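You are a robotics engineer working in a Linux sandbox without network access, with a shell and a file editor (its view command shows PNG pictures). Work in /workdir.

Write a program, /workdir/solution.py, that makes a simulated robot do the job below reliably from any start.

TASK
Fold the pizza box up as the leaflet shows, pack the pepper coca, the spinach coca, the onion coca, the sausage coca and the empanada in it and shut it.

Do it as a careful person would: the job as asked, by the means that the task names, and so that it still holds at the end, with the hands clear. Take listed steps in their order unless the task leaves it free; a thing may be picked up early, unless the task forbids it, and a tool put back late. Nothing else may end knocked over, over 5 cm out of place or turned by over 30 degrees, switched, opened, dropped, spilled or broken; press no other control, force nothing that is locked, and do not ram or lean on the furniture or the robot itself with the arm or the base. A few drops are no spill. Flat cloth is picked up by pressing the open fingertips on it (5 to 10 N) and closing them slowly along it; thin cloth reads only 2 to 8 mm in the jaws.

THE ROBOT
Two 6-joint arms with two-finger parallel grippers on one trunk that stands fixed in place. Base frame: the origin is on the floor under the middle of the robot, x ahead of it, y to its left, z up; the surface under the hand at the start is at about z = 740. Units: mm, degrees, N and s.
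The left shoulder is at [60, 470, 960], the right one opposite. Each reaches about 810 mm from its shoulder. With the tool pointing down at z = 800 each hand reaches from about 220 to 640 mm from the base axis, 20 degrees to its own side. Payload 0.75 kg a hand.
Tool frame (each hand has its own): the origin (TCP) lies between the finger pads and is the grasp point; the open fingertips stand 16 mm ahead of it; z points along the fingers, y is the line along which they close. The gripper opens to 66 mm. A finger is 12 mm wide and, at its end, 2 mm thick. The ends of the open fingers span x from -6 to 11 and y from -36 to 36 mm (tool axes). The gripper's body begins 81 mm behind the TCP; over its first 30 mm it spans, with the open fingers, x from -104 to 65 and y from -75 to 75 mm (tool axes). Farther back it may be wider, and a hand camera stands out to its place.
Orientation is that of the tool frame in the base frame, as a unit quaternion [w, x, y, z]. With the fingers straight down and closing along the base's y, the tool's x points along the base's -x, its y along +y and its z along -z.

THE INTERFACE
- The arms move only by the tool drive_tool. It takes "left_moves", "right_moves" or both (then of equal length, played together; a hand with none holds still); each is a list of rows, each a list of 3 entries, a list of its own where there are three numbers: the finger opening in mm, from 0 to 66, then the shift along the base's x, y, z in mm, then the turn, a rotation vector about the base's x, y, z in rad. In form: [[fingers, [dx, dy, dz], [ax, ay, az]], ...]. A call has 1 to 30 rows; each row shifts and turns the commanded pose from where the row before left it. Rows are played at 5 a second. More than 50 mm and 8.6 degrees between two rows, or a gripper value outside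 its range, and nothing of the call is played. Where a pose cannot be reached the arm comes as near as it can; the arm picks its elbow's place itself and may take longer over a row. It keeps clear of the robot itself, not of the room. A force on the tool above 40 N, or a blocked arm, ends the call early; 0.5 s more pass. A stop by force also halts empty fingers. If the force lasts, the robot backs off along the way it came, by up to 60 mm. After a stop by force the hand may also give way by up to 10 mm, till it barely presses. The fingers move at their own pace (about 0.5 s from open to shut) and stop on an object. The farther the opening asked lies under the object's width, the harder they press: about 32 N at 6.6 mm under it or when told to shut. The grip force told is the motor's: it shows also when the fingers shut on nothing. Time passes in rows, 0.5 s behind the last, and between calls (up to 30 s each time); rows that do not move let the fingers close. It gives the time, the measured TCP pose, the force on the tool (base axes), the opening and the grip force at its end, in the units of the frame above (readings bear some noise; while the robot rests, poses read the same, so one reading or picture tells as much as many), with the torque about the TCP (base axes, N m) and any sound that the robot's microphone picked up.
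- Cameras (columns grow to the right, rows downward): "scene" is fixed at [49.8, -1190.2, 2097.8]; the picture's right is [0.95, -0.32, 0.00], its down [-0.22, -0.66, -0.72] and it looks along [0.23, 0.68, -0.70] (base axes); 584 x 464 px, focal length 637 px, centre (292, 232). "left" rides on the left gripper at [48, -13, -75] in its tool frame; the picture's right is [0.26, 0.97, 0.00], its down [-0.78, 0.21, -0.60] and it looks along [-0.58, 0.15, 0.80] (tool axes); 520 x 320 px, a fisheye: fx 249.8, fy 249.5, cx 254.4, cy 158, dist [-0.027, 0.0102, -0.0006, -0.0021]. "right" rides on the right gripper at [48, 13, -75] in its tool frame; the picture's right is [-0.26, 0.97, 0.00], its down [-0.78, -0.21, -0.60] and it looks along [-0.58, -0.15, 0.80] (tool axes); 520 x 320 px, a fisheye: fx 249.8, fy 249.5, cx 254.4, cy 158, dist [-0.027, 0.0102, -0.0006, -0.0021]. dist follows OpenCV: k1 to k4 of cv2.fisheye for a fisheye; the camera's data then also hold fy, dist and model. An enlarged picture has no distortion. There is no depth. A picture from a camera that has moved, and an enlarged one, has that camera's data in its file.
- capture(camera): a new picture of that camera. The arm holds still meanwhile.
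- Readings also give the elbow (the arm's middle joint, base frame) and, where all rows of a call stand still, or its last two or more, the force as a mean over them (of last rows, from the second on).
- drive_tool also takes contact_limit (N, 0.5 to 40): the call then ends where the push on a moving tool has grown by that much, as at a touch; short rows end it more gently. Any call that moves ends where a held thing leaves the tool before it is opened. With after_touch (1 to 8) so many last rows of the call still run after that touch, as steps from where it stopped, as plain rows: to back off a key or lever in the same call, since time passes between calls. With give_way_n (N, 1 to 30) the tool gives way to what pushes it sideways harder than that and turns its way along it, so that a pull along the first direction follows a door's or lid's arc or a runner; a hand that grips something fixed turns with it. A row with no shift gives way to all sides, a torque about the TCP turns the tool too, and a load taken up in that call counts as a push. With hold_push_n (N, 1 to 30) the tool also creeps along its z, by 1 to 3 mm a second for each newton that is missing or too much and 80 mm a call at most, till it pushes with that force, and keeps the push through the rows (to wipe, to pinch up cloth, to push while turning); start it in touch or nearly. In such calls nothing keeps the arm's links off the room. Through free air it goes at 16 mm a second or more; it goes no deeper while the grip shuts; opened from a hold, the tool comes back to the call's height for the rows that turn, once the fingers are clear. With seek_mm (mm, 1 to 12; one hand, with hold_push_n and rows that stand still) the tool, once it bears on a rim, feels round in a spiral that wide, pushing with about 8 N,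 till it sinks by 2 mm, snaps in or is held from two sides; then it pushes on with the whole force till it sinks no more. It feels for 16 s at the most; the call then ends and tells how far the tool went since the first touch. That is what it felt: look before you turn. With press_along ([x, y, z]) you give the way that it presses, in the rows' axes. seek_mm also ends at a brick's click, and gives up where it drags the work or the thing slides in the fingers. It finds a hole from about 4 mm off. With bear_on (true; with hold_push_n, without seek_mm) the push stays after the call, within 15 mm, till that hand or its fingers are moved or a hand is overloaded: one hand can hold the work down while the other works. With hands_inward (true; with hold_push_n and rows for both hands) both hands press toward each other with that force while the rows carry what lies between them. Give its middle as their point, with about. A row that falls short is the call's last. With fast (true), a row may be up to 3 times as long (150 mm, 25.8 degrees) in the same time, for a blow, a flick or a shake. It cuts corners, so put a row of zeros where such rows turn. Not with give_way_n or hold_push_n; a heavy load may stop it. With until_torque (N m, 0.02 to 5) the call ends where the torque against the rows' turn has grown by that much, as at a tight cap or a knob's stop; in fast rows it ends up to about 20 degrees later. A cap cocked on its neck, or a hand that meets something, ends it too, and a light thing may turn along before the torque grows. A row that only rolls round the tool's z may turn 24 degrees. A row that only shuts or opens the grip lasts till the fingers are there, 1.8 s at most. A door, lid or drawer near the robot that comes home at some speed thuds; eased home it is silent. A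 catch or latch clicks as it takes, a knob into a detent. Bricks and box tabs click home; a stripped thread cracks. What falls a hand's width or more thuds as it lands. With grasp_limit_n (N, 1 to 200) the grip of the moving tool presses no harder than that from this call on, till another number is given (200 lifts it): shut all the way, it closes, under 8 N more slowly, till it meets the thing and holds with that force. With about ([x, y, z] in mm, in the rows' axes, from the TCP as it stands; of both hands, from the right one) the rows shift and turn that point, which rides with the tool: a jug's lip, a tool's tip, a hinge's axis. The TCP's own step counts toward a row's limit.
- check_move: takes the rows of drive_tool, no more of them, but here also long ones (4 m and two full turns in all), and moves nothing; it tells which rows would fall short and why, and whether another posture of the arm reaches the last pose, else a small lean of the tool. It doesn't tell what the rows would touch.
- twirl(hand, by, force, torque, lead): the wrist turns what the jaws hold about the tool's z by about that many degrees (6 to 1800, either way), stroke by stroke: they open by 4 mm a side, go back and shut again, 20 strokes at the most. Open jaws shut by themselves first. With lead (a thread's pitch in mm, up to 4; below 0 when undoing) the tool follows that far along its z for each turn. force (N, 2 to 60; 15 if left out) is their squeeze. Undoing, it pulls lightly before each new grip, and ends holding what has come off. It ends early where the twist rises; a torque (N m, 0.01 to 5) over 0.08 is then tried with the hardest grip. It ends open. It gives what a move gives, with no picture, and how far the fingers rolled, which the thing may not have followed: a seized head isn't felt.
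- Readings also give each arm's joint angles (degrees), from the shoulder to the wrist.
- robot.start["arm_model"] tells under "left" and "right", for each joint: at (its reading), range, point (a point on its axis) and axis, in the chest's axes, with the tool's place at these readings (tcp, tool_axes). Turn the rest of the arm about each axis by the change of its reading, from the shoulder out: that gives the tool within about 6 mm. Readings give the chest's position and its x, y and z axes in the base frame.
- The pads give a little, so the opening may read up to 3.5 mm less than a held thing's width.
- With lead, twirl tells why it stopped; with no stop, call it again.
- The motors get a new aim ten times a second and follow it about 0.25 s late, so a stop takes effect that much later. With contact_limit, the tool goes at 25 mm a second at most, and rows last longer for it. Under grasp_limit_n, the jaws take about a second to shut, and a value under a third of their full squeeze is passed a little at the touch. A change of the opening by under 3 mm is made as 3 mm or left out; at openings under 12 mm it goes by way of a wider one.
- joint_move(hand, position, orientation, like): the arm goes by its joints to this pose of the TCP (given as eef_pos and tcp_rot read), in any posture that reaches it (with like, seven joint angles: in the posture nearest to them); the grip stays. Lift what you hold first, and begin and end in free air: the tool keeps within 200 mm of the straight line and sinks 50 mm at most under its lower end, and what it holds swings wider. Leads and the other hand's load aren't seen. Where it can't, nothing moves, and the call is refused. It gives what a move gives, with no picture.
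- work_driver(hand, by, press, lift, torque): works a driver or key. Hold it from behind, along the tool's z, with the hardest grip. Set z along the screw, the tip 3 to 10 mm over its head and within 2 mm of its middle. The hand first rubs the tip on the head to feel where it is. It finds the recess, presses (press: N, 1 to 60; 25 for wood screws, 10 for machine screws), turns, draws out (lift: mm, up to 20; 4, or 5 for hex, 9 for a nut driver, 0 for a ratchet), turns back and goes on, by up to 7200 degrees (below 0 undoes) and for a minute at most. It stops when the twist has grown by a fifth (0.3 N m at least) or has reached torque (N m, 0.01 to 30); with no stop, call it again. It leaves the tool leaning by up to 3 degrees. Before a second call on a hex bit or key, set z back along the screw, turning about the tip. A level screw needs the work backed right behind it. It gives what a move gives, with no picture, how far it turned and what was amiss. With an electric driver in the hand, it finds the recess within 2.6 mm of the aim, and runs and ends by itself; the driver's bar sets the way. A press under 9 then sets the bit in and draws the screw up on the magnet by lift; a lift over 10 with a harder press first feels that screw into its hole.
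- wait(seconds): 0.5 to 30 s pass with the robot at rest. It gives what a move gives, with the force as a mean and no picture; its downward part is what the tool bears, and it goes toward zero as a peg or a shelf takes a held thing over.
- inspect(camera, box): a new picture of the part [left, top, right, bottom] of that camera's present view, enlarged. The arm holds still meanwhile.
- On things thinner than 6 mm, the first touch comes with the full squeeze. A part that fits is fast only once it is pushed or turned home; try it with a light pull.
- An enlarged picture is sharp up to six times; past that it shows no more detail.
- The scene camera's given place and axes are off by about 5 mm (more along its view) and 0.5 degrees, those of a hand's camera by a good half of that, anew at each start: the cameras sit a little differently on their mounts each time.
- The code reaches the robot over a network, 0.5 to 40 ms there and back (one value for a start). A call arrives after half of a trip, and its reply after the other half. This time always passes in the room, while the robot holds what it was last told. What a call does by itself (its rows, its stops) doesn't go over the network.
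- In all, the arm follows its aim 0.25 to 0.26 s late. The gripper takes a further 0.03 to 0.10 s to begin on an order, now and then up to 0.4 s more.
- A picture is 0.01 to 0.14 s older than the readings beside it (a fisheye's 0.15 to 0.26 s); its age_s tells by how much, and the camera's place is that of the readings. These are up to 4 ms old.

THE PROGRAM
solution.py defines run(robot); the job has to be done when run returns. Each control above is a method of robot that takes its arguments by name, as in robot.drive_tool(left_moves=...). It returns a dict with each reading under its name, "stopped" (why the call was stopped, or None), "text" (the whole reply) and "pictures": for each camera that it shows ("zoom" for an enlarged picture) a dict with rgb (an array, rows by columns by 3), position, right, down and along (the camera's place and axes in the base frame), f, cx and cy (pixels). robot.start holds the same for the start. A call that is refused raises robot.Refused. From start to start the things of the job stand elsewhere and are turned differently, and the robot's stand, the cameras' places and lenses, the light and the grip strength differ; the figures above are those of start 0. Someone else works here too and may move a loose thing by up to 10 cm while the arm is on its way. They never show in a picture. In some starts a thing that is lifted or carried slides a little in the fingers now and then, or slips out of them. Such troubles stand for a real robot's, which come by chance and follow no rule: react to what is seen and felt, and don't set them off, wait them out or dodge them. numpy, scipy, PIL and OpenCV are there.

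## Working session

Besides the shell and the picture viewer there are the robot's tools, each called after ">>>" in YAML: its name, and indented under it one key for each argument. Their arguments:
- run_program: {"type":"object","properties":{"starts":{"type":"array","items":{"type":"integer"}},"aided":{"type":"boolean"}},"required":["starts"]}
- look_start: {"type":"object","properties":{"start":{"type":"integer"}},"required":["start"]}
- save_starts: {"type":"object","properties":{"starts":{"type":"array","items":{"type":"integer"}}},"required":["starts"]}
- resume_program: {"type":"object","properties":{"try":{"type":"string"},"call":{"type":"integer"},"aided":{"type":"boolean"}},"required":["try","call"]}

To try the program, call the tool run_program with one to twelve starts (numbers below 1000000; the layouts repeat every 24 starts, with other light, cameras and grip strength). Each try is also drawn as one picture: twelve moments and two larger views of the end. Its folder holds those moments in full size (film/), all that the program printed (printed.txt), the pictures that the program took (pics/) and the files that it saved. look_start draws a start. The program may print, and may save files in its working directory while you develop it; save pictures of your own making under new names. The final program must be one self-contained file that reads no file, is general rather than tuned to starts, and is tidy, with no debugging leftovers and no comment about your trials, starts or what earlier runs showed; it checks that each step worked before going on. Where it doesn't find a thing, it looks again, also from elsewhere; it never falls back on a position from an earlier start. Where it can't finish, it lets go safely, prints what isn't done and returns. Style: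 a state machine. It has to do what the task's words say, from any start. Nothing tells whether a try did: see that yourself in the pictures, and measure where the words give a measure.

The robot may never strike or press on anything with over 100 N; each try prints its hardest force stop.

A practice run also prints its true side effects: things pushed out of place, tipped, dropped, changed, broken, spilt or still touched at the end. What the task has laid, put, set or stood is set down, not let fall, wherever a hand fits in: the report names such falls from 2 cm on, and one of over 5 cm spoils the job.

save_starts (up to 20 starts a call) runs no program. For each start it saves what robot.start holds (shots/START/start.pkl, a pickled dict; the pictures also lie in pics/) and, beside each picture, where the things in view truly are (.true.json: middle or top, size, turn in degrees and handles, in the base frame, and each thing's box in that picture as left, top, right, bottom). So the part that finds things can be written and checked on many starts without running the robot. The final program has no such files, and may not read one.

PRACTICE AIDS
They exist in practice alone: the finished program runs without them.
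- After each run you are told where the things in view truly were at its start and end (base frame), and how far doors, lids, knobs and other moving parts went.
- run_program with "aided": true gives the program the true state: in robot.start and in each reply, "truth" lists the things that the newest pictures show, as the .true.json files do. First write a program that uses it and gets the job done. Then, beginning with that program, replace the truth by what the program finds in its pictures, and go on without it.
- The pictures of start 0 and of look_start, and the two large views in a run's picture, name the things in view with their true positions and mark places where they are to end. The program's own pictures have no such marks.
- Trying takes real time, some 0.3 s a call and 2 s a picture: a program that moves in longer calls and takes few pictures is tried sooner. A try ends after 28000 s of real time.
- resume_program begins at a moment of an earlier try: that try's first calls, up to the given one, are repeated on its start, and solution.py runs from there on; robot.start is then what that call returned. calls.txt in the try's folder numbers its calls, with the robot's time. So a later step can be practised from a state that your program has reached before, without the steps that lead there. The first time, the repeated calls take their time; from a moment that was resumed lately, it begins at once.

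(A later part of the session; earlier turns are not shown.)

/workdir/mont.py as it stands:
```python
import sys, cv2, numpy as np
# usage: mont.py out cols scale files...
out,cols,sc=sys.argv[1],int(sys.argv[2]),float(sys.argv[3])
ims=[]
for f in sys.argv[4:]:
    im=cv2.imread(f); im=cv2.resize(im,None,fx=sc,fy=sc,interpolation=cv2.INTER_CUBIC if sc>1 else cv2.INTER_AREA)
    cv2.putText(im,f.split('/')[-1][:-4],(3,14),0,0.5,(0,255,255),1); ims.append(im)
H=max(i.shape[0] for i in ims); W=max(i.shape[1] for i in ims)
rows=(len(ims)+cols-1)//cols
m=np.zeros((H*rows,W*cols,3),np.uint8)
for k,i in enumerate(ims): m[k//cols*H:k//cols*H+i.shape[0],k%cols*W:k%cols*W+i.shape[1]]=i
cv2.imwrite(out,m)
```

```bash
cd /workdir
cat > dev/lib1.py <<'EOF'
import numpy as np, cv2
from scipy.spatial.transform import Rotation as Rot
np.set_printoptions(precision=1, suppress=True, linewidth=200)
def rv(v): return cv2.Rodrigues(np.asarray(v,float))[0]
def logR(R): return Rot.from_matrix(R).as_rotvec()
def unit(v): v=np.asarray(v,float); return v/np.linalg.norm(v)
def rad(a): return np.radians(a)
DOWN=np.diag([-1.,1,-1]); Z=np.array([0,0,1.])
def frame(z,y):
    z=unit(z); y=np.asarray(y,float); y=unit(y-z*(y@z)); return np.c_[np.cross(y,z),y,z]
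def lean(d,a): return unit(d)*np.sin(rad(a))-Z*np.cos(rad(a))
SH={'left':np.array([60,470,960.]),'right':np.array([60,-470,960.])}
def outward(h,P): d=np.array(P)-SH[h]; d[2]=0; return unit(d)
def natural(h,P,a):
    d=outward(h,P); return frame(lean(d,a),np.cross(Z,d))
def tipto(P,R,y=0.,x=0.): return np.asarray(P,float)-R@np.array([x,y,16.])
FRIC=rad(np.array([.1,.68,.3,.2,.28,.2])); STIFF=np.degrees(np.array([.9,5,4,.2,1.3,.18]))*1000
class Kin:
    def __init__(s,m,chest=(0,0,960.)):
        k=[0,1,3,4,5,6]
        s.at=np.array(m['at'])[k]; s.rng=np.array(m['range'])[k]; s.pt=np.array(m['point'])[k]+chest
        s.ax=np.array([unit(m['axis'][i]) for i in k]); s.p0=np.array(m['tcp'])+chest
        u,_,vt=np.linalg.svd(np.array(m['tool_axes']).T); s.R0=u@vt
    def fk(s,q):
        R=np.eye(3); t=np.zeros(3); P=[];A=[]
        for i in range(6):
            P.append(R@s.pt[i]+t); A.append(R@s.ax[i])
            Ri=rv(s.ax[i]*rad(q[i]-s.at[i]))
            t=t+R@(s.pt[i]-Ri@s.pt[i]); R=R@Ri
        p=R@s.p0+t; A=np.array(A)
        return p,R@s.R0,np.r_[np.cross(A,p-np.array(P)).T,A.T]
    def ik(s,p,R,q0,it=40):
        q=np.array(q0,float); Wt=np.array([1,1,1,200,200,200.])
        for _ in range(it):
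            pp,RR,J=s.fk(q)
            e=np.r_[p-pp,cv2.Rodrigues(R@RR.T)[0].ravel()]*Wt
            if np.linalg.norm(e)<0.05: break
            Jw=J*Wt[:,None]
            d=np.degrees(Jw.T@np.linalg.solve(Jw@Jw.T+100*np.eye(6),e))
            d*=min(1,15/max(abs(d).max(),1e-9)); q=np.clip(q+d,s.rng[:,0],s.rng[:,1])
        return q,np.linalg.norm(e),J
def diff(a,b): return np.r_[a[0]-b[0],logR(a[1]@b[1].T)]
def plus(a,d): return a[0]+d[:3],rv(d[3:])@a[1]
class Arm:
    def __init__(s,g,h,model):
        s.g=g; s.h=h; s.kin=Kin(model); s.cmd=s.pose(); s.des=s.pose(); s.lag=np.zeros(6); s.bias=np.zeros(6); s.force=np.zeros(3)
        w=g.r[h+'_width']; s.w=66. if w>60 else (0. if w<2 else w)
    def pose(s):
        r=s.g.r; q=r[s.h+'_tcp_rot']; return np.array(r[s.h+'_eef_pos'],float), Rot.from_quat([q[1],q[2],q[3],q[0]]).as_matrix()
    def q(s): return np.array(s.g.r[s.h+'_joint angles'])[[0,1,3,4,5,6]]
    def F(s): return np.array(s.g.r[s.h+'_contact_force'])
    def plan(s,way,step,turn):
        "way: dicts/tuples (p,R,w,force); returns list of (row,state)"
        des=s.des; cmd=s.cmd; lag=s.lag.copy(); w=s.w; F=s.force; out=[]
        q,_,J=s.kin.ik(*des,s.q())
        for wp in way:
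            wp=list(wp)+[None]*(4-len(wp))
            tgt=(des[0] if wp[0] is None else np.array(wp[0],float), des[1] if wp[1] is None else wp[1]); w=w if wp[2] is None else wp[2]
            F1=F if wp[3] is None else np.array(wp[3],float)
            d=diff(tgt,des); n=max(1,int(np.ceil(max(np.linalg.norm(d[:3])/step,np.degrees(np.linalg.norm(d[3:]))/turn,np.linalg.norm(F1-F)/5))))
            for i in range(1,n+1):
                x=plus(des,d*i/n); q1,_,J=s.kin.ik(*x,q,8); Fi=F+(F1-F)*i/n
                lag=np.clip(lag+(q1-q)/0.06,-1,1); q=q1
                tau=J.T@np.r_[Fi,np.cross(x[1][:,2]*16,Fi)]
                c=plus(x,s.bias+J@(FRIC*lag+tau/STIFF)); dd=diff(c,cmd)
                m=int(np.ceil(max(np.linalg.norm(dd[:3])/49,np.degrees(np.linalg.norm(dd[3:]))/8.5,1e-6)))
                for k in range(m):
                    cmd=plus(cmd,dd/m); out.append(([float(w),(dd[:3]/m).tolist(),(dd[3:]/m).tolist()],(cmd,x,lag,w,Fi)))
            des=tgt; F=F1
        return out
    def learn(s):
        m=s.pose(); J=s.kin.fk(s.q())[2]
        s.bias=diff(s.cmd,m)-J@(FRIC*s.lag); s.des=m
LOG=[]; PICS=[]
def done():
    import pickle; pickle.dump((LOG,PICS),open('log.pkl','wb')); print(' '*1600)
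class Rig:
    def __init__(s,robot):
        s.robot=robot; s.r=robot.start; s.T={}; s.n=0; s.note(s.r)
        if 'arm_model' in s.r: model=s.r['arm_model']; s.scene=s.r['pictures']['scene']
        else:
            import pickle; st=pickle.load(open(f'/workdir/shots/{START}/start.pkl','rb')); model=st['arm_model']; s.scene=st['pictures']['scene']
        s.a={h:Arm(s,h,model[h]) for h in SH}; s.L=s.a['left']; s.R=s.a['right']
    def note(s,r):
        if 'left_eef_pos' in r: s.r=r
        for t in r.get('truth',[]) or []: s.T[t['name'].replace('pizza box ','')]=t
        s.fresh={t['name'].replace('pizza box ','') for t in r.get('truth',[]) or []}
        return r
    def go(s,left=None,right=None,step=30,turn=6,free=False,**kw):
        pl={h:s.a[h].plan(w,step,turn) for h,w in (('left',left),('right',right)) if w}
        n=max(map(len,pl.values()))
        for h,v in pl.items(): v+=[([v[-1][0][0],[0,0,0],[0,0,0]],v[-1][1])]*(n-len(v))
        for i in range(0,n,30):
            r=s.note(s.robot.drive_tool(**{h+'_moves':[x[0] for x in v[i:i+30]] for h,v in pl.items()},**kw)); s.n+=1
            bad=False
            for h,v in pl.items():
                a=s.a[h]; a.cmd,a.des,a.lag,a.w,a.force=v[i:i+30][-1][1]
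                short=[r[k] for k in r if k.startswith(h+' hand out')]
                if r['stopped'] or short: a.cmd=a.pose(); a.des=a.pose(); a.force=np.zeros(3); bad=True; print('!!',s.n,h,r['stopped'] and r['stopped'][:70],short)
            snd=[l for l in r['text'].split('\n') if 'sound' in l or 'click' in l or 'heard' in l]
            if snd: print('SOUND',s.n,snd)
            LOG.append(({k:v for k,v in r.items() if k not in('pictures','truth')},{h:s.a[h].cmd for h in SH}))
            if bad: return False
        s.err={h:diff(s.a[h].pose(),s.a[h].des) for h in pl}
        if free:
            for h in pl: s.a[h].learn()
        return True
    def mv(s,h,*way,**kw): return s.go(**{h:list(way)},**kw)
    def ang(s,tag=''):
        short=lambda n:''.join(w[0] for w in n.split()).upper()
        b=s.T['pizza box']
        print(s.n,tag,'box',*map(int,b['centre']),int(b['yaw']),b['tilt'] or '',' '.join(f"{short(n)}={t['now']:.0f}" for n,t in s.T.items() if 'now' in t and abs(t['now'])>0.4 and n in s.fresh))
    def cap(s,cam):
        s.n+=1; p=s.note(s.robot.capture(camera=cam))['pictures'][cam]; PICS.append((cam,p,{k:v for k,v in s.r.items() if k not in('pictures','truth')},dict(s.T),None)); return p
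    def zoom(s,p,size=300):
        c=s.scene; X=np.array(p)-c['position']; z=X@c['along']; x=c['f']*(X@c['right'])/z+c['cx']; y=c['f']*(X@c['down'])/z+c['cy']; r=c['f']*size/z/2
        s.n+=1
        return s.note(s.robot.inspect(camera='scene',box=[int(max(0,x-r)),int(max(0,y-r*.8)),int(min(584,x+r)),int(min(464,y+r*.8))]))['pictures']['zoom']
    def box(s):
        b=s.T['pizza box']; s.C=np.r_[b['centre'][:2],740.]; s.B=rv(Z*rad(b['yaw'])); s.U,s.V=s.B[:,0],s.B[:,1]
    def W(s,u,v,z): return s.C+s.B@np.array([u,v,z],float)
    def tip(s,h,y=0):
        p,R=s.a[h].pose(); return s.B.T@(p+R@[0,y,16]-s.C)
    def st(s,h,y=0,tag=''): s.ang(f"{tag} tip{s.tip(h,y)} F{s.B.T@s.a[h].F()}")
def press(g,h,P,R,y=0,force=10,w=None,hover=60):
    T=tipto(P,R,y)
    g.mv(h,(T+Z*hover,R,w),(T+Z*25,),free=True); g.mv(h,(T+Z*8,),step=8,free=True)
    g.mv(h,(T-Z*3,),(None,None,None,-Z*force),step=4)
    g.st(h,y,'press '+h)
def release(g,h,up=80):
    a=g.a[h]; g.mv(h,(None,None,None,[0,0,0]),(a.des[0]+Z*up,),free=True)
EOF
cat > dev/e6.py <<'EOF'
def run(robot):
    g=Rig(robot); g.box(); U,V,W=g.U,g.V,g.W
    P=W(-60,0,3); press(g,'right',P,natural('right',P,35),force=18,w=0); g.box()
    h='left'
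    R=frame(lean(-U,15),U)
    if R[:,0]@V>0: R=frame(lean(-U,15),-U)
    y=-35*np.sign(R[2,1])
    press(g,h,W(160,-30,0),R,y,force=0,w=66)
    g.cap(h); g.ang(); a=g.a[h]
    g.mv(h,(tipto(W(152,-30,-2),R,y),),step=3); g.st(h,y)
    for f in (3,6,9):
        g.mv(h,(None,None,None,-U*f)); g.st(h,y,'push')
    g.cap(h)
    for z in (0,2,4,6,9,12,16):
        g.mv(h,(tipto(W(152,-30,z),R,y),),step=2); g.st(h,y,'up')
    g.cap(h); g.zoom(W(100,0,30),400)
    for u in range(140,70,-10):
        g.mv(h,(tipto(W(u,-30,25),R,y),None,None,-U*2),step=4); g.st(h,y,'in')
    g.cap(h); g.zoom(W(100,0,30),400)
    for u in (100,120,160):
        g.mv(h,(tipto(W(u,-30,25),R,y),None,None,-U*0),step=4); g.st(h,y,'out')
    g.note(robot.wait(seconds=5)); g.ang()
    g.cap(h); g.zoom(W(100,0,30),400); g.ang()
    done()
EOF
cat dev/lib1.py dev/e6.py > solution.py
cat > last.sh <<'EOF'
# usage: last.sh [cols scale] : prints last run's log and makes view/a.png
R=$(ls -d runs/* | tail -1); grep -v '^ *$' $R/printed.txt | cut -c1-170 | tail -${3:-60}
python3 mont.py view/a.png ${1:-3} ${2:-0.8} $(ls $R/pics/*.png | grep -v /000_)
EOF
```

```text
(no output)
```

>>> run_program:
  starts: [12]
  aided: true

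```text
start 12: the program ran to its end; ended at 31 s after 36 calls; force stops 0; side effects: coca box is still touched; picture: runs/012_start12/film.png
truly, at the start (base frame, mm): pizza box middle [473.0, 5.0, 742.0], turned -166.0 degrees; pepper coca middle [532.0, 271.0, 760.0], turned 85.0 degrees; pizza box inside top [473.0, 3.0, 743.0], turned -166.0 degrees; spinach coca middle [447.0, 270.0, 760.0], turned 84.0 degrees; onion coca middle [362.0, 270.0, 760.0], turned 94.0 degrees; sausage coca middle [672.0, -395.0, 760.0], turned 176.0 degrees; empanada middle [666.0, -480.0, 760.0], turned 179.0 degrees; pizza box right back ear middle [379.0, -140.0, 741.0], turned to 0.0 degrees (shut 90.0, open 0.0); pizza box right lid wing middle [418.0, -250.0, 741.0], turned to 0.0 degrees (shut 90.0, open 0.0); pizza box back wall middle [502.0, -109.0, 741.0], turned to 0.0 degrees (shut 90.0, open 0.0); pizza box right side middle [350.0, -27.0, 741.0], turned to 0.0 degrees (shut 90.0, open 0.0); pizza box lid middle [530.0, -217.0, 741.0], turned to 0.0 degrees (shut 90.0, open 0.0); pizza box right front ear middle [321.0, 87.0, 742.0], turned to -0.0 degrees (shut 90.0, open 0.0); pizza box lid flap middle [557.0, -321.0, 741.0], turned to 0.0 degrees (shut 90.0, open 0.0); pizza box left back ear middle [625.0, -77.0, 741.0], turned to 0.0 degrees (shut 90.0, open 0.0); pizza box inner wall middle [429.0, 174.0, 741.0], turned to 0.0 degrees (shut 90.0, open 0.0)
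truly, at the end (base frame, mm): pizza box middle [475.0, 6.0, 741.0], turned -165.0 degrees; pepper coca middle [532.0, 272.0, 760.0], turned 86.0 degrees; pizza box inside top [475.0, 5.0, 743.0], turned -165.0 degrees; spinach coca middle [448.0, 271.0, 760.0], turned 84.0 degrees; onion coca middle [363.0, 270.0, 760.0], turned 95.0 degrees; sausage coca middle [672.0, -395.0, 760.0], turned 176.0 degrees; empanada middle [666.0, -480.0, 760.0], turned 179.0 degrees; pizza box left side middle [598.0, 39.0, 741.0], turned to 0.1 degrees (shut 90.0, open 0.0); pizza box right side middle [352.0, -26.0, 742.0], turned to 0.0 degrees (shut 90.0, open 0.0); pizza box back wall middle [505.0, -107.0, 741.0], turned to 0.1 degrees (shut 90.0, open 0.0); pizza box right front ear middle [322.0, 88.0, 742.0], turned to -0.0 degrees (shut 90.0, open 0.0); pizza box left back ear middle [628.0, -74.0, 742.0], turned to 0.1 degrees (shut 90.0, open 0.0); pizza box front wall middle [445.0, 120.0, 742.0], turned to 0.1 degrees (shut 90.0, open 0.0); pizza box left front ear middle [568.0, 152.0, 742.0], turned to 0.0 degrees (shut 90.0, open 0.0); pizza box wall top middle [438.0, 148.0, 742.0], turned to 0.1 degrees (shut 90.0, open 0.0); pizza box inner wall middle [431.0, 175.0, 742.0], turned to 0.0 degrees (shut 90.0, open 0.0)
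truly, parts that move: pizza box right back ear turns from 90 (shut) to 0 (open) degrees: 0 at the start, 0 to 0 on the way, 0 at the end; pizza box right lid wing turns from 90 (shut) to 0 (open) degrees: 0 at the start, 0 to 0 on the way, 0 at the end; pizza box back wall turns from 90 (shut) to 0 (open) degrees: 0 at the start, 0 to 0.1 on the way, 0.1 at the end; pizza box right side turns from 90 (shut) to 0 (open) degrees: 0 at the start, 0 to 0 on the way, 0 at the end; pizza box lid turns from 90 (shut) to 0 (open) degrees: 0 at the start, 0 to 0 on the way, 0 at the end; pizza box right front ear turns from 90 (shut) to 0 (open) degrees: -0 at the start, -0 to -0 on the way, -0 at the end; pizza box lid flap turns from 90 (shut) to 0 (open) degrees: 0 at the start, 0 to 0 on the way, 0 at the end; pizza box left back ear turns from 90 (shut) to 0 (open) degrees: 0 at the start, 0 to 0.1 on the way, 0.1 at the end

!! 27 left None ['row 1 (row 1: the arm would meet the other arm; short by 9.0 mm and 0.0 degrees)']
27 in tip[158.5 -45.   81.5] F[ 0.5 -2.2  1. ] box 475 6 741 -165  
!! 28 left None ['row 1 (row 1: the arm would meet the other arm; short by 9.0 mm and 0.0 degrees)']
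28 in tip[158.5 -45.   81.5] F[ 0.1 -1.5  0.9] box 475 6 741 -165  
!! 31 left None ['row 1 (row 1: the arm would meet the other arm; short by 8.0 mm and 0.0 degrees)']
31 out tip[158.5 -44.9  81.4] F[ 0.  -1.5  1.1] box 475 6 741 -165  
!! 32 left None ['row 1 (row 1: the arm would meet the other arm; short by 9.0 mm and 0.0 degrees)']
32 out tip[158.5 -44.9  81.4] F[-0.1 -1.9  1.3] box 475 6 741 -165  
!! 33 left None ['row 1 (row 1: the arm would meet the other arm; short by 9.0 mm and 0.0 degrees)']
33 out tip[158.4 -44.8  81.3] F[ 0.8 -1.5  0.5] box 475 6 741 -165  
33  box 475 6 741 -165  
35  box 475 6 741 -165
```

```bash
cd /workdir; bash last.sh 4 0.7
```

```text
3 press right tip[-64.   -2.1   9.5] F[-3.8 -0.8 21.5] box 475 6 741 -165  
!! 4 left None ['row 12 (row 12: the arm would meet the other arm; short by 10.0 mm and 3.0 degrees)']
!! 5 left None ['row 1 (row 1: the arm would meet the other arm; short by 13.0 mm and 0.0 degrees)']
!! 6 left None ['row 1 (row 1: the arm would meet the other arm; short by 9.0 mm and 0.0 degrees)']
6 press left tip[159.4 -46.5  82.3] F[ 0.6 -6.5  1.5] box 475 6 741 -165  
7  box 475 6 741 -165  
!! 8 left None ['row 1 (row 1: the arm would meet the other arm; short by 8.0 mm and 0.0 degrees)']
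8  tip[159.5 -46.4  82.3] F[ 2.1 -6.6  0.8] box 475 6 741 -165  
!! 9 left None ['row 1 (row 1: the arm would meet the other arm; short by 24.0 mm and 3.0 degrees)']
9 push tip[159.5 -46.4  82.5] F[ 0.1 -5.6  1. ] box 475 6 741 -165  
!! 10 left None ['row 1 (row 1: the arm would meet the other arm; short by 25.0 mm and 3.0 degrees)']
10 push tip[158.6 -45.8  82.4] F[ 1.3 -4.5  0.4] box 475 6 741 -165  
!! 11 left None ['row 1 (row 1: the arm would meet the other arm; short by 39.0 mm and 4.0 degrees)']
11 push tip[158.6 -45.6  82.4] F[ 1.  -4.6  1.5] box 475 6 741 -165  
!! 13 left None ['row 1 (row 1: the arm would meet the other arm; short by 7.0 mm and 0.0 degrees)']
13 up tip[158.5 -45.5  82.4] F[ 1.9 -4.   0.4] box 475 6 741 -165  
!! 14 left None ['row 1 (row 1: the arm would meet the other arm; short by 7.0 mm and 0.0 degrees)']
14 up tip[158.5 -45.5  82.3] F[ 1.8 -3.3  0.5] box 475 6 741 -165  
!! 15 left None ['row 1 (row 1: the arm would meet the other arm; short by 7.0 mm and 0.0 degrees)']
15 up tip[158.6 -45.4  82.3] F[-0.  -2.9  0.9] box 475 6 741 -165  
!! 16 left None ['row 1 (row 1: the arm would meet the other arm; short by 7.0 mm and 0.0 degrees)']
16 up tip[158.5 -45.4  82.3] F[-0.  -2.8  1. ] box 475 6 741 -165  
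!! 17 left None ['row 1 (row 1: the arm would meet the other arm; short by 6.0 mm and 0.0 degrees)']
17 up tip[158.4 -45.3  82.1] F[ 0.1 -3.   0.4] box 475 6 741 -165  
!! 18 left None ['row 1 (row 1: the arm would meet the other arm; short by 7.0 mm and 0.0 degrees)']
18 up tip[158.4 -45.3  82.1] F[ 0.6 -2.   1.5] box 475 6 741 -165  
!! 19 left None ['row 1 (row 1: the arm would meet the other arm; short by 7.0 mm and 0.0 degrees)']
19 up tip[158.4 -45.3  82. ] F[ 0.7 -2.3  0.9] box 475 6 741 -165  
!! 22 left None ['row 1 (row 1: the arm would meet the other arm; short by 9.0 mm and 0.0 degrees)']
22 in tip[158.5 -45.2  82. ] F[ 0.2 -2.4  0.5] box 475 6 741 -165  
!! 23 left None ['row 1 (row 1: the arm would meet the other arm; short by 9.0 mm and 0.0 degrees)']
23 in tip[158.4 -45.2  82. ] F[ 0.2 -2.8  1.2] box 475 6 741 -165  
!! 24 left None ['row 1 (row 1: the arm would meet the other arm; short by 9.0 mm and 0.0 degrees)']
24 in tip[158.4 -45.2  81.9] F[ 1.2 -2.2  1. ] box 475 6 741 -165  
!! 25 left None ['row 1 (row 1: the arm would meet the other arm; short by 9.0 mm and 0.0 degrees)']
25 in tip[158.5 -45.   81.6] F[ 0.8 -3.   0.4] box 475 6 741 -165  
!! 26 left None ['row 1 (row 1: the arm would meet the other arm; short by 9.0 mm and 0.0 degrees)']
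26 in tip[158.5 -45.   81.5] F[ 0.2 -1.8  0. ] box 475 6 741 -165  
!! 27 left None ['row 1 (row 1: the arm would meet the other arm; short by 9.0 mm and 0.0 degrees)']
27 in tip[158.5 -45.   81.5] F[ 0.5 -2.2  1. ] box 475 6 741 -165  
!! 28 left None ['row 1 (row 1: the arm would meet the other arm; short by 9.0 mm and 0.0 degrees)']
28 in tip[158.5 -45.   81.5] F[ 0.1 -1.5  0.9] box 475 6 741 -165  
!! 31 left None ['row 1 (row 1: the arm would meet the other arm; short by 8.0 mm and 0.0 degrees)']
31 out tip[158.5 -44.9  81.4] F[ 0.  -1.5  1.1] box 475 6 741 -165  
!! 32 left None ['row 1 (row 1: the arm would meet the other arm; short by 9.0 mm and 0.0 degrees)']
32 out tip[158.5 -44.9  81.4] F[-0.1 -1.9  1.3] box 475 6 741 -165  
!! 33 left None ['row 1 (row 1: the arm would meet the other arm; short by 9.0 mm and 0.0 degrees)']
33 out tip[158.4 -44.8  81.3] F[ 0.8 -1.5  0.5] box 475 6 741 -165  
33  box 475 6 741 -165  
35  box 475 6 741 -165  
```

```bash
cd /workdir; python3 - <<'EOF'
s=open('dev/lib1.py').read()
s=s.replace("            if bad: return False\n","            if bad and s.strict: raise Abort()\n            if bad: return False\n").replace("class Rig:\n","class Abort(Exception): pass\ndef run(robot):\n    try: main(Rig(robot),robot)\n    except Abort: pass\n    done()\nclass Rig:\n    strict=True\n")
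s+='''
def chisel(d,a,D405):
    R=frame(lean(d,a),d)
    if R[:,0]@D405>0: R=frame(lean(d,a),-np.asarray(d))
    return R,-np.sign(R[2,1])
X=np.array([1.,0,0])
'''
open('dev/lib1.py','w').write(s)
EOF
cat > dev/e6.py <<'EOF'
def main(g,robot):
    g.box(); U,V,W=g.U,g.V,g.W
    P=W(0,20,3); press(g,'right',P,natural('right',P,35),force=18,w=0); g.box()
    h='left'
    R,s=chisel(V,40,X); y=s*27
    press(g,h,W(0,-212,0),R,y,force=0,w=50)
    g.cap(h); g.ang(); a=g.a[h]
    g.mv(h,(tipto(W(0,-200,-2),R,y),),step=3); g.st(h,y)
    for f in (3,6,9):
        g.mv(h,(None,None,None,V*f)); g.st(h,y,'push')
    g.cap(h)
    for z in (0,2,4,6,9,12,16):
        g.mv(h,(tipto(W(0,-200,z),R,y),),step=2); g.st(h,y,'up')
    g.cap(h); g.zoom(W(0,-100,30),400)
    for v in range(-190,-70,15):
        g.mv(h,(tipto(W(0,v,20),R,y),None,None,V*2),step=4); g.st(h,y,'in')
    g.cap(h); g.zoom(W(0,-100,30),400)
    for v in (-100,-130,-200):
        g.mv(h,(tipto(W(0,v,20),R,y),None,None,-U*0),step=4); g.st(h,y,'out')
    g.note(robot.wait(seconds=5)); g.ang()
    g.cap(h); g.zoom(W(0,-100,30),400); g.ang()
EOF
cat dev/lib1.py dev/e6.py > solution.py
```

```text
(no output)
```

>>> run_program:
  starts: [3]
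  aided: true

```text
start 3: the program ran to its end; ended at 5 s after 3 calls; force stops 0; side effects: coca box is still touched; picture: runs/013_start3/film.png
truly, at the start (base frame, mm): pizza box middle [367.0, -36.0, 741.0], turned 176.0 degrees; pepper coca middle [501.0, 427.0, 760.0], turned 127.0 degrees; pizza box inside top [367.0, -38.0, 743.0], turned 176.0 degrees; spinach coca middle [438.0, 370.0, 760.0], turned 126.0 degrees; onion coca middle [375.0, 312.0, 760.0], turned 136.0 degrees; sausage coca middle [334.0, -503.0, 760.0], turned -132.0 degrees; empanada middle [397.0, -560.0, 760.0], turned -129.0 degrees; pizza box inner wall middle [381.0, 138.0, 741.0], turned to -0.0 degrees (shut 90.0, open 0.0); pizza box wall top middle [379.0, 109.0, 741.0], turned to -0.0 degrees (shut 90.0, open 0.0); pizza box front wall middle [376.0, 80.0, 741.0], turned to -0.0 degrees (shut 90.0, open 0.0); pizza box left front ear middle [503.0, 71.0, 741.0], turned to -0.0 degrees (shut 90.0, open 0.0); pizza box right front ear middle [250.0, 90.0, 741.0], turned to -0.0 degrees (shut 90.0, open 0.0); pizza box left side middle [494.0, -46.0, 741.0], turned to 0.0 degrees (shut 90.0, open 0.0); pizza box back wall middle [358.0, -153.0, 741.0], turned to -0.0 degrees (shut 90.0, open 0.0); pizza box lid middle [350.0, -265.0, 741.0], turned to 0.0 degrees (shut 90.0, open 0.0); pizza box right side middle [240.0, -27.0, 741.0], turned to 0.0 degrees (shut 90.0, open 0.0)
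truly, at the end (base frame, mm): pizza box middle [368.0, -35.0, 741.0], turned 176.0 degrees; pepper coca middle [501.0, 427.0, 760.0], turned 127.0 degrees; pizza box inside top [368.0, -37.0, 743.0], turned 176.0 degrees; spinach coca middle [438.0, 370.0, 760.0], turned 126.0 degrees; onion coca middle [375.0, 312.0, 760.0], turned 136.0 degrees; sausage coca middle [334.0, -503.0, 760.0], turned -132.0 degrees; empanada middle [397.0, -560.0, 760.0], turned -129.0 degrees; pizza box back wall middle [359.0, -152.0, 741.0], turned to 0.0 degrees (shut 90.0, open 0.0); pizza box left side middle [495.0, -45.0, 741.0], turned to 0.0 degrees (shut 90.0, open 0.0); pizza box right side middle [241.0, -25.0, 742.0], turned to 0.0 degrees (shut 90.0, open 0.0); pizza box front wall middle [377.0, 82.0, 742.0], turned to -0.0 degrees (shut 90.0, open 0.0); pizza box left back ear middle [486.0, -162.0, 742.0], turned to 0.0 degrees (shut 90.0, open 0.0); pizza box right back ear middle [233.0, -142.0, 742.0], turned to 0.0 degrees (shut 90.0, open 0.0); pizza box wall top middle [380.0, 111.0, 742.0], turned to -0.0 degrees (shut 90.0, open 0.0); pizza box left front ear middle [504.0, 72.0, 742.0], turned to -0.0 degrees (shut 90.0, open 0.0); pizza box right front ear middle [251.0, 92.0, 742.0], turned to -0.0 degrees (shut 90.0, open 0.0)
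truly, parts that move: pizza box inner wall turns from 90 (shut) to 0 (open) degrees: -0 at the start, -0 to -0 on the way, -0 at the end; pizza box wall top turns from 90 (shut) to 0 (open) degrees: -0 at the start, -0 to -0 on the way, -0 at the end; pizza box front wall turns from 90 (shut) to 0 (open) degrees: -0 at the start, -0 to -0 on the way, -0 at the end; pizza box left front ear turns from 90 (shut) to 0 (open) degrees: -0 at the start, -0 to -0 on the way, -0 at the end; pizza box right front ear turns from 90 (shut) to 0 (open) degrees: -0 at the start, -0 to -0 on the way, -0 at the end; pizza box left side turns from 90 (shut) to 0 (open) degrees: 0 at the start, 0 to 0 on the way, 0 at the end; pizza box back wall turns from 90 (shut) to 0 (open) degrees: -0 at the start, -0 to -0 on the way, 0 at the end; pizza box lid turns from 90 (shut) to 0 (open) degrees: 0 at the start, 0 to 0 on the way, 0 at the end
!! 3 right None ["row 3 (row 3: the arm can't take that pose from this posture; short by 4.0 mm and 0.0 degrees)"]
```

```bash
cd /workdir; bash last.sh 4 0.7 | head -22
```

```text
!! 3 right None ["row 3 (row 3: the arm can't take that pose from this posture; short by 4.0 mm and 0.0 degrees)"]Traceback (most recent call last):
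  File "/workdir/mont.py", line 8, in <module>
    H=max(i.shape[0] for i in ims); W=max(i.shape[1] for i in ims)
ValueError: max() iterable argument is empty
```

```bash
cd /workdir
cat > dev/geom.py <<'EOF'
from scipy.spatial import cKDTree
def _box(x,y,z,s=12):
    ax=[np.linspace(a,b,max(2,int((b-a)/s)+2)) for a,b in (x,y,z)]
    G=np.stack(np.meshgrid(*ax),-1).reshape(-1,3)
    m=np.zeros(len(G),bool)
    for i,(a,b) in enumerate((x,y,z)): m|=(G[:,i]==a)|(G[:,i]==b)
    return G[m]
def fingers(w):
    P=[]
    for sg in (1,-1):
        for d in np.linspace(0,97,14):
            t=min(d,60); xa,xb=-4-t*.36,8+t*.36; yi=w/2+max(0,d-25)*.1; yo=w/2+2+t*.37
            for x in np.linspace(xa,xb,3 if d<30 else 5): P+=[[x,sg*yi,16-d],[x,sg*yo,16-d]]
    return np.array(P)
BODY={h:np.r_[_box((-22,22),(-75,75),(-111,-81)),_box((-33,33),(-30,30),(-111,-81)),_box((36,62),(s*13-12,s*13+12),(-88,-63)),_box((-104,-40),(-21,21),(-150,-95)),_box((-35,28),(-22,22),(-215,-111))] for h,s in (('left',-1),('right',1))}
def armcloud(h,kin,q,w):
    p,R,J=kin.fk(q); P=np.r_[fingers(w),BODY[h]]@R.T+p
    Rr=np.eye(3); t=np.zeros(3)
    for i in range(2):
        Ri=rv(kin.ax[i]*rad(q[i]-kin.at[i])); t=t+Rr@(kin.pt[i]-Ri@kin.pt[i]); Rr=Rr@Ri
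    el=Rr@kin.pt[2]+t; wr=p-R[:,2]*200; d=unit(wr-el); a=unit(np.cross(d,Z)); b=np.cross(a,d)
    ring=np.array([a*np.cos(t)+b*np.sin(t) for t in np.arange(8)*np.pi/4])*32
    return np.r_[P,(np.linspace(el,wr+d*15,14)[:,None]+ring).reshape(-1,3)]
def platform_gap(P):
    return np.sqrt(np.maximum(P[:,0]-170,0)**2+np.maximum(np.maximum(P[:,2]-833,770-P[:,2]),0)**2).min()
def gap(A,B): return cKDTree(A).query(B)[0].min()
EOF
cat > dev/fake.py <<'EOF'
import sys,pickle,json
st=int(sys.argv[1]); src=sys.argv[2] if len(sys.argv)>2 else 'solution.py'
G={}; exec(open('/workdir/dev/lib1.py').read(),G); exec(open('/workdir/dev/geom.py').read(),G); globals().update(G)
class Fake:
    class Refused(Exception): pass
    def __init__(s,st):
        s.start=pickle.load(open(f'/workdir/shots/{st}/start.pkl','rb')); T={}
        for c in ['scene','left','right']:
            for t in json.load(open(f'/workdir/shots/{st}/pics/000_{c}.true.json'))['things']: T[t['name']]=t
        s.start['truth']=list(T.values()); s.k={h:Kin(s.start['arm_model'][h]) for h in SH}; s.q={h:s.k[h].at.copy() for h in SH}
        s.c={h:s.k[h].fk(s.q[h])[:2] for h in SH}; s.w={h:66 for h in SH}; s.n=0
    def reply(s):
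        r={'stopped':None,'text':'','truth':s.start['truth'],'pictures':{c:s.start['pictures']['scene'] for c in ('left','right','scene','zoom')}}
        for h in SH:
            p,R,_=s.k[h].fk(s.q[h]); q=Rot.from_matrix(R).as_quat()
            r.update({h+'_eef_pos':p,h+'_tcp_rot':q[[3,0,1,2]],h+'_contact_force':[0,0,0],h+'_width':s.w[h],h+'_joint angles':np.insert(s.q[h],2,0)})
        return r
    def drive_tool(s,left_moves=None,right_moves=None,**kw):
        s.n+=1; mv={h:m for h,m in (('left',left_moves),('right',right_moves)) if m}; W={}
        def warn(k,v): W[k]=min(W.get(k,1e9),round(float(v)))
        for i in range(len(next(iter(mv.values())))):
            for h,m in mv.items():
                s.w[h]=m[i][0]; s.c[h]=plus(s.c[h],np.r_[m[i][1],m[i][2]]); q,e,_=s.k[h].ik(*s.c[h],s.q[h],60); s.q[h]=q
                if e>1: warn(h+' reach',-e)
                if abs(q[4])<12: warn(h+' singular',abs(q[4]))
                if q[2]<22: warn(h+' elbow',q[2])
                if max(abs(q[3]),abs(q[5]))>168: warn(h+' roll',175-max(abs(q[3]),abs(q[5])))
            C={h:armcloud(h,s.k[h],s.q[h],s.w[h]) for h in SH}
            d=gap(C['left'],C['right'])
            if d<35: warn('arms',d)
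            for h in mv:
                d=platform_gap(C[h])
                if d<30: warn(h+' platform',d)
                z=C[h][168:,2].min()-740
                if z<15: warn(h+' body height',z)
        if W: print('   WARN',s.n,W)
        return s.reply()
    def capture(s,**k): s.n+=1; return s.reply()
    inspect=capture; wait=capture
if __name__=='__main__':
    S={'START':st}; exec(open(src).read(),S); S['done']=lambda:0
    S['Rig'].ang=lambda *a:0; S['FRIC']*=0; S['STIFF']*=1e6
    S['run'](Fake(st))
EOF
python3 - <<'EOF'
import pickle
exec(open('dev/lib1.py').read()); exec(open('dev/geom.py').read())
s=pickle.load(open('shots/12/start.pkl','rb')); k={h:Kin(s['arm_model'][h]) for h in SH}
r=pickle.load(open('runs/012_start12/log.pkl','rb'))[0][-1][0]
C={h:armcloud(h,k[h],np.array(r[h+'_joint angles'])[[0,1,3,4,5,6]],r[h+'_width']) for h in SH}; print('arms gap at guard',gap(*C.values()), len(fingers(3)))
for a,x in ((0,202),(15,240),(30,269)):
    R=frame(lean(X,a),-X); q,e,_=k['right'].ik(tipto([x,-100,740],R,35),R,k['right'].at,200); print(a,e,platform_gap(armcloud('right',k['right'],q,66)))
for p in ([235,-100,756],[120,-100,847]):
    q,e,_=k['right'].ik(np.array(p,float),DOWN,k['right'].at,200); print(e,platform_gap(armcloud('right',k['right'],q,66)))
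EOF
sed -i "s/natural('right',P,35)/natural('right',P,15)/" dev/e6.py; cat dev/lib1.py dev/e6.py > solution.py; python3 dev/fake.py 3
```

```text
arms gap at guard 19.44695956545254 240
0 0.012230873433438707 3.9980502455512124
15 0.03662633776051882 3.6877876778802356
30 0.00012217646442950236 0.8591165279670179
0.0010450081014888146 2.9992831766845427
0.02092912849799422 0.0
   WARN 28 {'arms': 35}
   WARN 29 {'arms': 23}
   WARN 32 {'arms': 26}
```

```bash
cd /workdir; sed -i 's/if d<30: warn(h+/if d<12: warn(h+/; s/\[168:,2\]/[240:,2]/' dev/fake.py; sed -i "s/P=W(0,20,3)/P=W(0,50,3)/" dev/e6.py; cat dev/lib1.py dev/e6.py > solution.py; python3 dev/fake.py 3
```

```text
(no output)
```

>>> run_program:
  starts: [3]
  aided: true

```text
start 3: the program ran to its end; ended at 45 s after 37 calls; force stops 0; side effects: coca box is still touched; picture: runs/014_start3/film.png
truly, at the start (base frame, mm): pizza box middle [367.0, -36.0, 741.0], turned 176.0 degrees; pepper coca middle [501.0, 427.0, 760.0], turned 127.0 degrees; pizza box inside top [367.0, -38.0, 743.0], turned 176.0 degrees; spinach coca middle [438.0, 370.0, 760.0], turned 126.0 degrees; onion coca middle [375.0, 312.0, 760.0], turned 136.0 degrees; sausage coca middle [334.0, -503.0, 760.0], turned -132.0 degrees; empanada middle [397.0, -560.0, 760.0], turned -129.0 degrees; pizza box inner wall middle [381.0, 138.0, 741.0], turned to -0.0 degrees (shut 90.0, open 0.0); pizza box wall top middle [379.0, 109.0, 741.0], turned to -0.0 degrees (shut 90.0, open 0.0); pizza box front wall middle [376.0, 80.0, 741.0], turned to -0.0 degrees (shut 90.0, open 0.0); pizza box left front ear middle [503.0, 71.0, 741.0], turned to -0.0 degrees (shut 90.0, open 0.0); pizza box right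 front ear middle [250.0, 90.0, 741.0], turned to -0.0 degrees (shut 90.0, open 0.0); pizza box left side middle [494.0, -46.0, 741.0], turned to 0.0 degrees (shut 90.0, open 0.0); pizza box back wall middle [358.0, -153.0, 741.0], turned to -0.0 degrees (shut 90.0, open 0.0); pizza box lid middle [350.0, -265.0, 741.0], turned to 0.0 degrees (shut 90.0, open 0.0); pizza box right side middle [240.0, -27.0, 741.0], turned to 0.0 degrees (shut 90.0, open 0.0)
truly, at the end (base frame, mm): pizza box middle [369.0, -35.0, 741.0], turned 175.0 degrees; pepper coca middle [501.0, 427.0, 760.0], turned 127.0 degrees; pizza box inside top [369.0, -37.0, 743.0], turned 175.0 degrees; spinach coca middle [438.0, 370.0, 760.0], turned 126.0 degrees; onion coca middle [375.0, 312.0, 760.0], turned 136.0 degrees; sausage coca middle [334.0, -503.0, 760.0], turned -132.0 degrees; empanada middle [397.0, -560.0, 760.0], turned -129.0 degrees; pizza box inner wall middle [384.0, 139.0, 743.0], turned to 1.3 degrees (shut 90.0, open 0.0); pizza box back wall middle [360.0, -152.0, 741.0], turned to 0.1 degrees (shut 90.0, open 0.0); pizza box wall top middle [381.0, 111.0, 742.0], turned to 1.3 degrees (shut 90.0, open 0.0); pizza box front wall middle [379.0, 82.0, 742.0], turned to 0.1 degrees (shut 90.0, open 0.0); pizza box left side middle [496.0, -45.0, 742.0], turned to 0.1 degrees (shut 90.0, open 0.0); pizza box right side middle [243.0, -25.0, 742.0], turned to 0.1 degrees (shut 90.0, open 0.0); pizza box left back ear middle [487.0, -162.0, 742.0], turned to 0.1 degrees (shut 90.0, open 0.0); pizza box right back ear middle [233.0, -141.0, 742.0], turned to 0.1 degrees (shut 90.0, open 0.0); pizza box right front ear middle [252.0, 92.0, 742.0], turned to -0.0 degrees (shut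 90.0, open 0.0)
truly, parts that move: pizza box inner wall turns from 90 (shut) to 0 (open) degrees: -0 at the start, -0 to 1.4 on the way, 1.3 at the end; pizza box wall top turns from 90 (shut) to 0 (open) degrees: -0 at the start, -0 to 1.3 on the way, 1.3 at the end; pizza box front wall turns from 90 (shut) to 0 (open) degrees: -0 at the start, -0 to 1.5 on the way, 0.1 at the end; pizza box left front ear turns from 90 (shut) to 0 (open) degrees: -0 at the start, -0 to -0 on the way, -0 at the end; pizza box right front ear turns from 90 (shut) to 0 (open) degrees: -0 at the start, -0 to -0 on the way, -0 at the end; pizza box left side turns from 90 (shut) to 0 (open) degrees: 0 at the start, 0 to 0.1 on the way, 0.1 at the end; pizza box back wall turns from 90 (shut) to 0 (open) degrees: -0 at the start, -0 to 0.1 on the way, 0.1 at the end; pizza box lid turns from 90 (shut) to 0 (open) degrees: 0 at the start, -0.1 to 0 on the way, -0.1 at the end
35 741 175  IW=1 WT=1
23 in tip[   2.2 -170.8   19.6] F[ 3.4 -2.1  2.4] box 369 -35 741 175  IW=1 WT=1
24 in tip[   1.8 -156.6   19.5] F[ 4.4 -2.9  2.6] box 369 -35 741 175  IW=1 WT=1
25 in tip[   3.3 -141.    19.3] F[ 3.9 -2.4  2.4] box 369 -35 741 175  IW=1 WT=1
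26 in tip[   2.5 -126.6   18.9] F[ 3.6 -3.9  0.8] box 369 -35 741 175  IW=1 WT=1
27 in tip[   3.1 -112.5   18.3] F[ 3.9 -3.5  2.2] box 369 -35 741 175  IW=1 WT=1
28 in tip[  2.4 -97.6  18.7] F[ 3.7 -3.9  1.9] box 369 -35 741 175  IW=1 WT=1
29 in tip[  3.1 -82.9  17.2] F[ 4.5 -4.1  2.8] box 369 -35 741 175  IW=1 WT=1
32 out tip[  -0.2 -101.    15.7] F[-4.1  4.6 -4.2] box 369 -35 741 175  IW=1 WT=1
33 out tip[  -1.2 -130.8   17.1] F[-4.4  3.5 -4.6] box 369 -35 741 175  IW=1 WT=1
34 out tip[  -1.7 -201.8   19.8] F[-4.4  3.1 -4.3] box 369 -35 741 175  IW=1 WT=1
34  box 369 -35 741 175  IW=1 WT=1
36  box 369 -35 741 175  IW=1 WT=1
```

```bash
cd /workdir; bash last.sh 4 0.7 | head -22
```

```text
3 press right tip[-1.  47.3  4.4] F[ 3.2  3.4 23.6] box 369 -34 741 176  
6 press left tip[   2.  -213.3    2.5] F[ 16.4 -12.5  23.4] box 369 -34 741 176  
7  box 369 -34 741 176  
8  tip[  -4.3 -209.1    2.4] F[ 7.7 -7.1  7.3] box 369 -34 741 176  
9 push tip[  -6.7 -205.7    2.8] F[  8.3 -15.1  17.7] box 369 -34 741 176  
10 push tip[  -5.3 -195.9    2.8] F[  3.6 -11.4   8. ] box 369 -34 741 176  
11 push tip[  -6.5 -194.9    3.2] F[  3.3 -16.7   7.3] box 369 -35 741 175  
13 up tip[  -6.6 -194.7    3.1] F[ -4.5 -10.4  -3.2] box 369 -35 741 175  
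14 up tip[  -6.2 -195.1    4.1] F[-5.9 -8.3 -4.5] box 369 -35 741 175  FW=0
15 up tip[  -5.  -195.1    4.5] F[-6.  -9.3 -5.1] box 369 -35 741 175  FW=1
16 up tip[  -4.7 -194.8    7.2] F[-5.5 -9.2 -5.1] box 369 -35 741 175  IW=1 WT=1 FW=2
17 up tip[  14.6 -171.7   13.2] F[-2.6  3.5 -4.1] box 369 -35 741 175  IW=1 WT=1
18 up tip[  14.5 -170.6   16.7] F[-2.6  2.5 -4.3] box 369 -35 741 175  IW=1 WT=1
19 up tip[  14.2 -170.2   20.7] F[-2.9  1.6 -4.6] box 369 -35 741 175  IW=1 WT=1
22 in tip[   4.  -182.7   19.1] F[-0.3  0.5 -3.2] box 369 -35 741 175  IW=1 WT=1
23 in tip[   2.2 -170.8   19.6] F[ 3.4 -2.1  2.4] box 369 -35 741 175  IW=1 WT=1
24 in tip[   1.8 -156.6   19.5] F[ 4.4 -2.9  2.6] box 369 -35 741 175  IW=1 WT=1
25 in tip[   3.3 -141.    19.3] F[ 3.9 -2.4  2.4] box 369 -35 741 175  IW=1 WT=1
26 in tip[   2.5 -126.6   18.9] F[ 3.6 -3.9  0.8] box 369 -35 741 175  IW=1 WT=1
27 in tip[   3.1 -112.5   18.3] F[ 3.9 -3.5  2.2] box 369 -35 741 175  IW=1 WT=1
28 in tip[  2.4 -97.6  18.7] F[ 3.7 -3.9  1.9] box 369 -35 741 175  IW=1 WT=1
29 in tip[  3.1 -82.9  17.2] F[ 4.5 -4.1  2.8] box 369 -35 741 175  IW=1 WT=1
```

```bash
cd /workdir; cat >> dev/lib1.py <<'EOF'
def touch(g,h,P,R,y=0,w=None,hover=50):
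    "lowers the tip onto the surface at P; returns the read height minus the true one"
    T=tipto(P,R,y); a=g.a[h]
    g.mv(h,(T+Z*hover,R,w),(T+Z*22,),free=True); g.mv(h,(T+Z*10,),step=6,free=True)
    for z in range(6,-14,-3):
        g.mv(h,(T+Z*z,),step=3)
        if g.err[h][2]>2.5: break
    dz=a.pose()[0][2]-T[2]
    a.lag=a.lag*0; g.mv(h,(T+Z*dz,))
    g.st(h,y,f'touch {dz:.1f}')
    return dz
EOF
cat > dev/e7.py <<'EOF'
def main(g,robot):
    g.box(); U,V,W=g.U,g.V,g.W
    P=W(0,50,3); press(g,'right',P,natural('right',P,15),force=22,w=0); g.box()
    h='left'; a=g.a[h]
    R,s=chisel(V,35,X); y=s*27
    for u0,v0,Ns in ((0,-200,(8,8,14)),(-128,-146,(8,8))):
      dz=None
      for N in Ns:
        if dz is None: dz=touch(g,h,W(u0,v0-12,0),R,y,w=50)
        else: g.mv(h,(tipto(W(u0,v0-14,dz+15),R,y),None,None,[0,0,0]),(tipto(W(u0,v0-14,dz+5),R,y),),free=True,step=10); g.mv(h,(tipto(W(u0,v0-12,dz),R,y),),step=3)
        g.cap(h)
        g.mv(h,(tipto(W(u0,v0+4,dz),R,y),None,None,-Z*1.5),step=4); g.st(h,y)
        g.mv(h,(None,None,None,V*N-Z*1)); g.st(h,y,'push')
        g.cap(h)
        p=a.pose()[0]; a.force=a.force*1
        v1=g.tip(h,y)[1]
        for z in (3,6,10,16):
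            g.mv(h,(tipto(W(u0,max(v0+4,v1),dz+z),R,y),None,None,V*N+Z*1),step=3); g.st(h,y,'up')
        g.cap(h)
        g.mv(h,(None,None,None,[0,0,0]),(tipto(W(u0,v0-14,dz+20),R,y),),free=True); g.st(h,y,'back')
    g.zoom(W(0,-100,30),400); g.ang()
EOF
cat dev/lib1.py dev/e7.py > solution.py; python3 dev/fake.py 3
```

```text
(no output)
```

>>> run_program:
  starts: [3]
  aided: true

```text
start 3: the program ran to its end; ended at 25 s after 25 calls; force stops 1, the hardest at 40 N; side effects: none; picture: runs/015_start3/film.png
truly, at the start (base frame, mm): pizza box middle [367.0, -36.0, 741.0], turned 176.0 degrees; pepper coca middle [501.0, 427.0, 760.0], turned 127.0 degrees; pizza box inside top [367.0, -38.0, 743.0], turned 176.0 degrees; spinach coca middle [438.0, 370.0, 760.0], turned 126.0 degrees; onion coca middle [375.0, 312.0, 760.0], turned 136.0 degrees; sausage coca middle [334.0, -503.0, 760.0], turned -132.0 degrees; empanada middle [397.0, -560.0, 760.0], turned -129.0 degrees; pizza box inner wall middle [381.0, 138.0, 741.0], turned to -0.0 degrees (shut 90.0, open 0.0); pizza box wall top middle [379.0, 109.0, 741.0], turned to -0.0 degrees (shut 90.0, open 0.0); pizza box front wall middle [376.0, 80.0, 741.0], turned to -0.0 degrees (shut 90.0, open 0.0); pizza box left front ear middle [503.0, 71.0, 741.0], turned to -0.0 degrees (shut 90.0, open 0.0); pizza box right front ear middle [250.0, 90.0, 741.0], turned to -0.0 degrees (shut 90.0, open 0.0); pizza box left side middle [494.0, -46.0, 741.0], turned to 0.0 degrees (shut 90.0, open 0.0); pizza box back wall middle [358.0, -153.0, 741.0], turned to -0.0 degrees (shut 90.0, open 0.0); pizza box lid middle [350.0, -265.0, 741.0], turned to 0.0 degrees (shut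 90.0, open 0.0); pizza box right side middle [240.0, -27.0, 741.0], turned to 0.0 degrees (shut 90.0, open 0.0)
truly, at the end (base frame, mm): pizza box middle [370.0, -37.0, 741.0], turned 175.0 degrees; pepper coca middle [501.0, 427.0, 760.0], turned 127.0 degrees; pizza box inside top [369.0, -38.0, 743.0], turned 175.0 degrees; spinach coca middle [438.0, 370.0, 760.0], turned 126.0 degrees; onion coca middle [375.0, 312.0, 760.0], turned 136.0 degrees; sausage coca middle [334.0, -503.0, 760.0], turned -132.0 degrees; empanada middle [397.0, -560.0, 760.0], turned -129.0 degrees; pizza box inner wall middle [384.0, 137.0, 742.0], turned to -0.0 degrees (shut 90.0, open 0.0); pizza box wall top middle [382.0, 109.0, 742.0], turned to -0.0 degrees (shut 90.0, open 0.0); pizza box back wall middle [360.0, -154.0, 742.0], turned to 0.0 degrees (shut 90.0, open 0.0); pizza box front wall middle [379.0, 80.0, 742.0], turned to 0.1 degrees (shut 90.0, open 0.0); pizza box left side middle [496.0, -47.0, 742.0], turned to 0.1 degrees (shut 90.0, open 0.0); pizza box right side middle [243.0, -26.0, 742.0], turned to 0.1 degrees (shut 90.0, open 0.0); pizza box left back ear middle [487.0, -164.0, 742.0], turned to 0.1 degrees (shut 90.0, open 0.0); pizza box right back ear middle [233.0, -143.0, 742.0], turned to 0.1 degrees (shut 90.0, open 0.0); pizza box right front ear middle [253.0, 91.0, 742.0], turned to -0.0 degrees (shut 90.0, open 0.0)
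truly, parts that move: pizza box inner wall turns from 90 (shut) to 0 (open) degrees: -0 at the start, -0 to 1.8 on the way, -0 at the end; pizza box wall top turns from 90 (shut) to 0 (open) degrees: -0 at the start, -0 to 2 on the way, -0 at the end; pizza box front wall turns from 90 (shut) to 0 (open) degrees: -0 at the start, -0 to 1.9 on the way, 0.1 at the end; pizza box left front ear turns from 90 (shut) to 0 (open) degrees: -0 at the start, -0 to -0 on the way, -0 at the end; pizza box right front ear turns from 90 (shut) to 0 (open) degrees: -0 at the start, -0 to -0 on the way, -0 at the end; pizza box left side turns from 90 (shut) to 0 (open) degrees: 0 at the start, 0 to 0.1 on the way, 0.1 at the end; pizza box back wall turns from 90 (shut) to 0 (open) degrees: -0 at the start, -0 to 0.1 on the way, 0 at the end; pizza box lid turns from 90 (shut) to 0 (open) degrees: 0 at the start, -0.1 to 0 on the way, -0.1 at the end
3 press right tip[-1.  47.3  4.3] F[ 1.   1.5 26.7] box 369 -34 741 176  
10 touch 1.9 tip[   0.4 -212.7    1.9] F[-3.2  0.1 -4. ] box 369 -34 741 176  
12  tip[  -3.  -204.4    1.9] F[ 6.9 -8.2 10.1] box 369 -34 741 176  
13 push tip[  -3.  -195.8    2.4] F[  4.1 -17.2   5.9] box 369 -35 741 175  
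15 up tip[  -3.1 -195.8    2.8] F[ -0.8 -14.9  -3.3] box 369 -35 741 175  FW=0
16 up tip[  -3.  -195.6    3.8] F[ -2.4 -13.3  -6.1] box 369 -35 741 175  FW=1
17 up tip[  -3.1 -195.     9.1] F[ -2.6 -13.5  -4.7] box 369 -35 741 175  IW=2 WT=2 FW=2
18 up tip[  16.9 -168.4   20.6] F[ 1.1  1.3 -4.5] box 370 -35 741 175  
20 back tip[  -0.6 -213.7   20.6] F[-4.9  3.5 -4.3] box 370 -35 741 175  
24  tip[  -3.  -205.7    1.7] F[ 7.3 -9.8 12.6] box 370 -35 741 175  
!! 25 left stopped in row 2 (right hand): the force on the tool passed its limit  []
```

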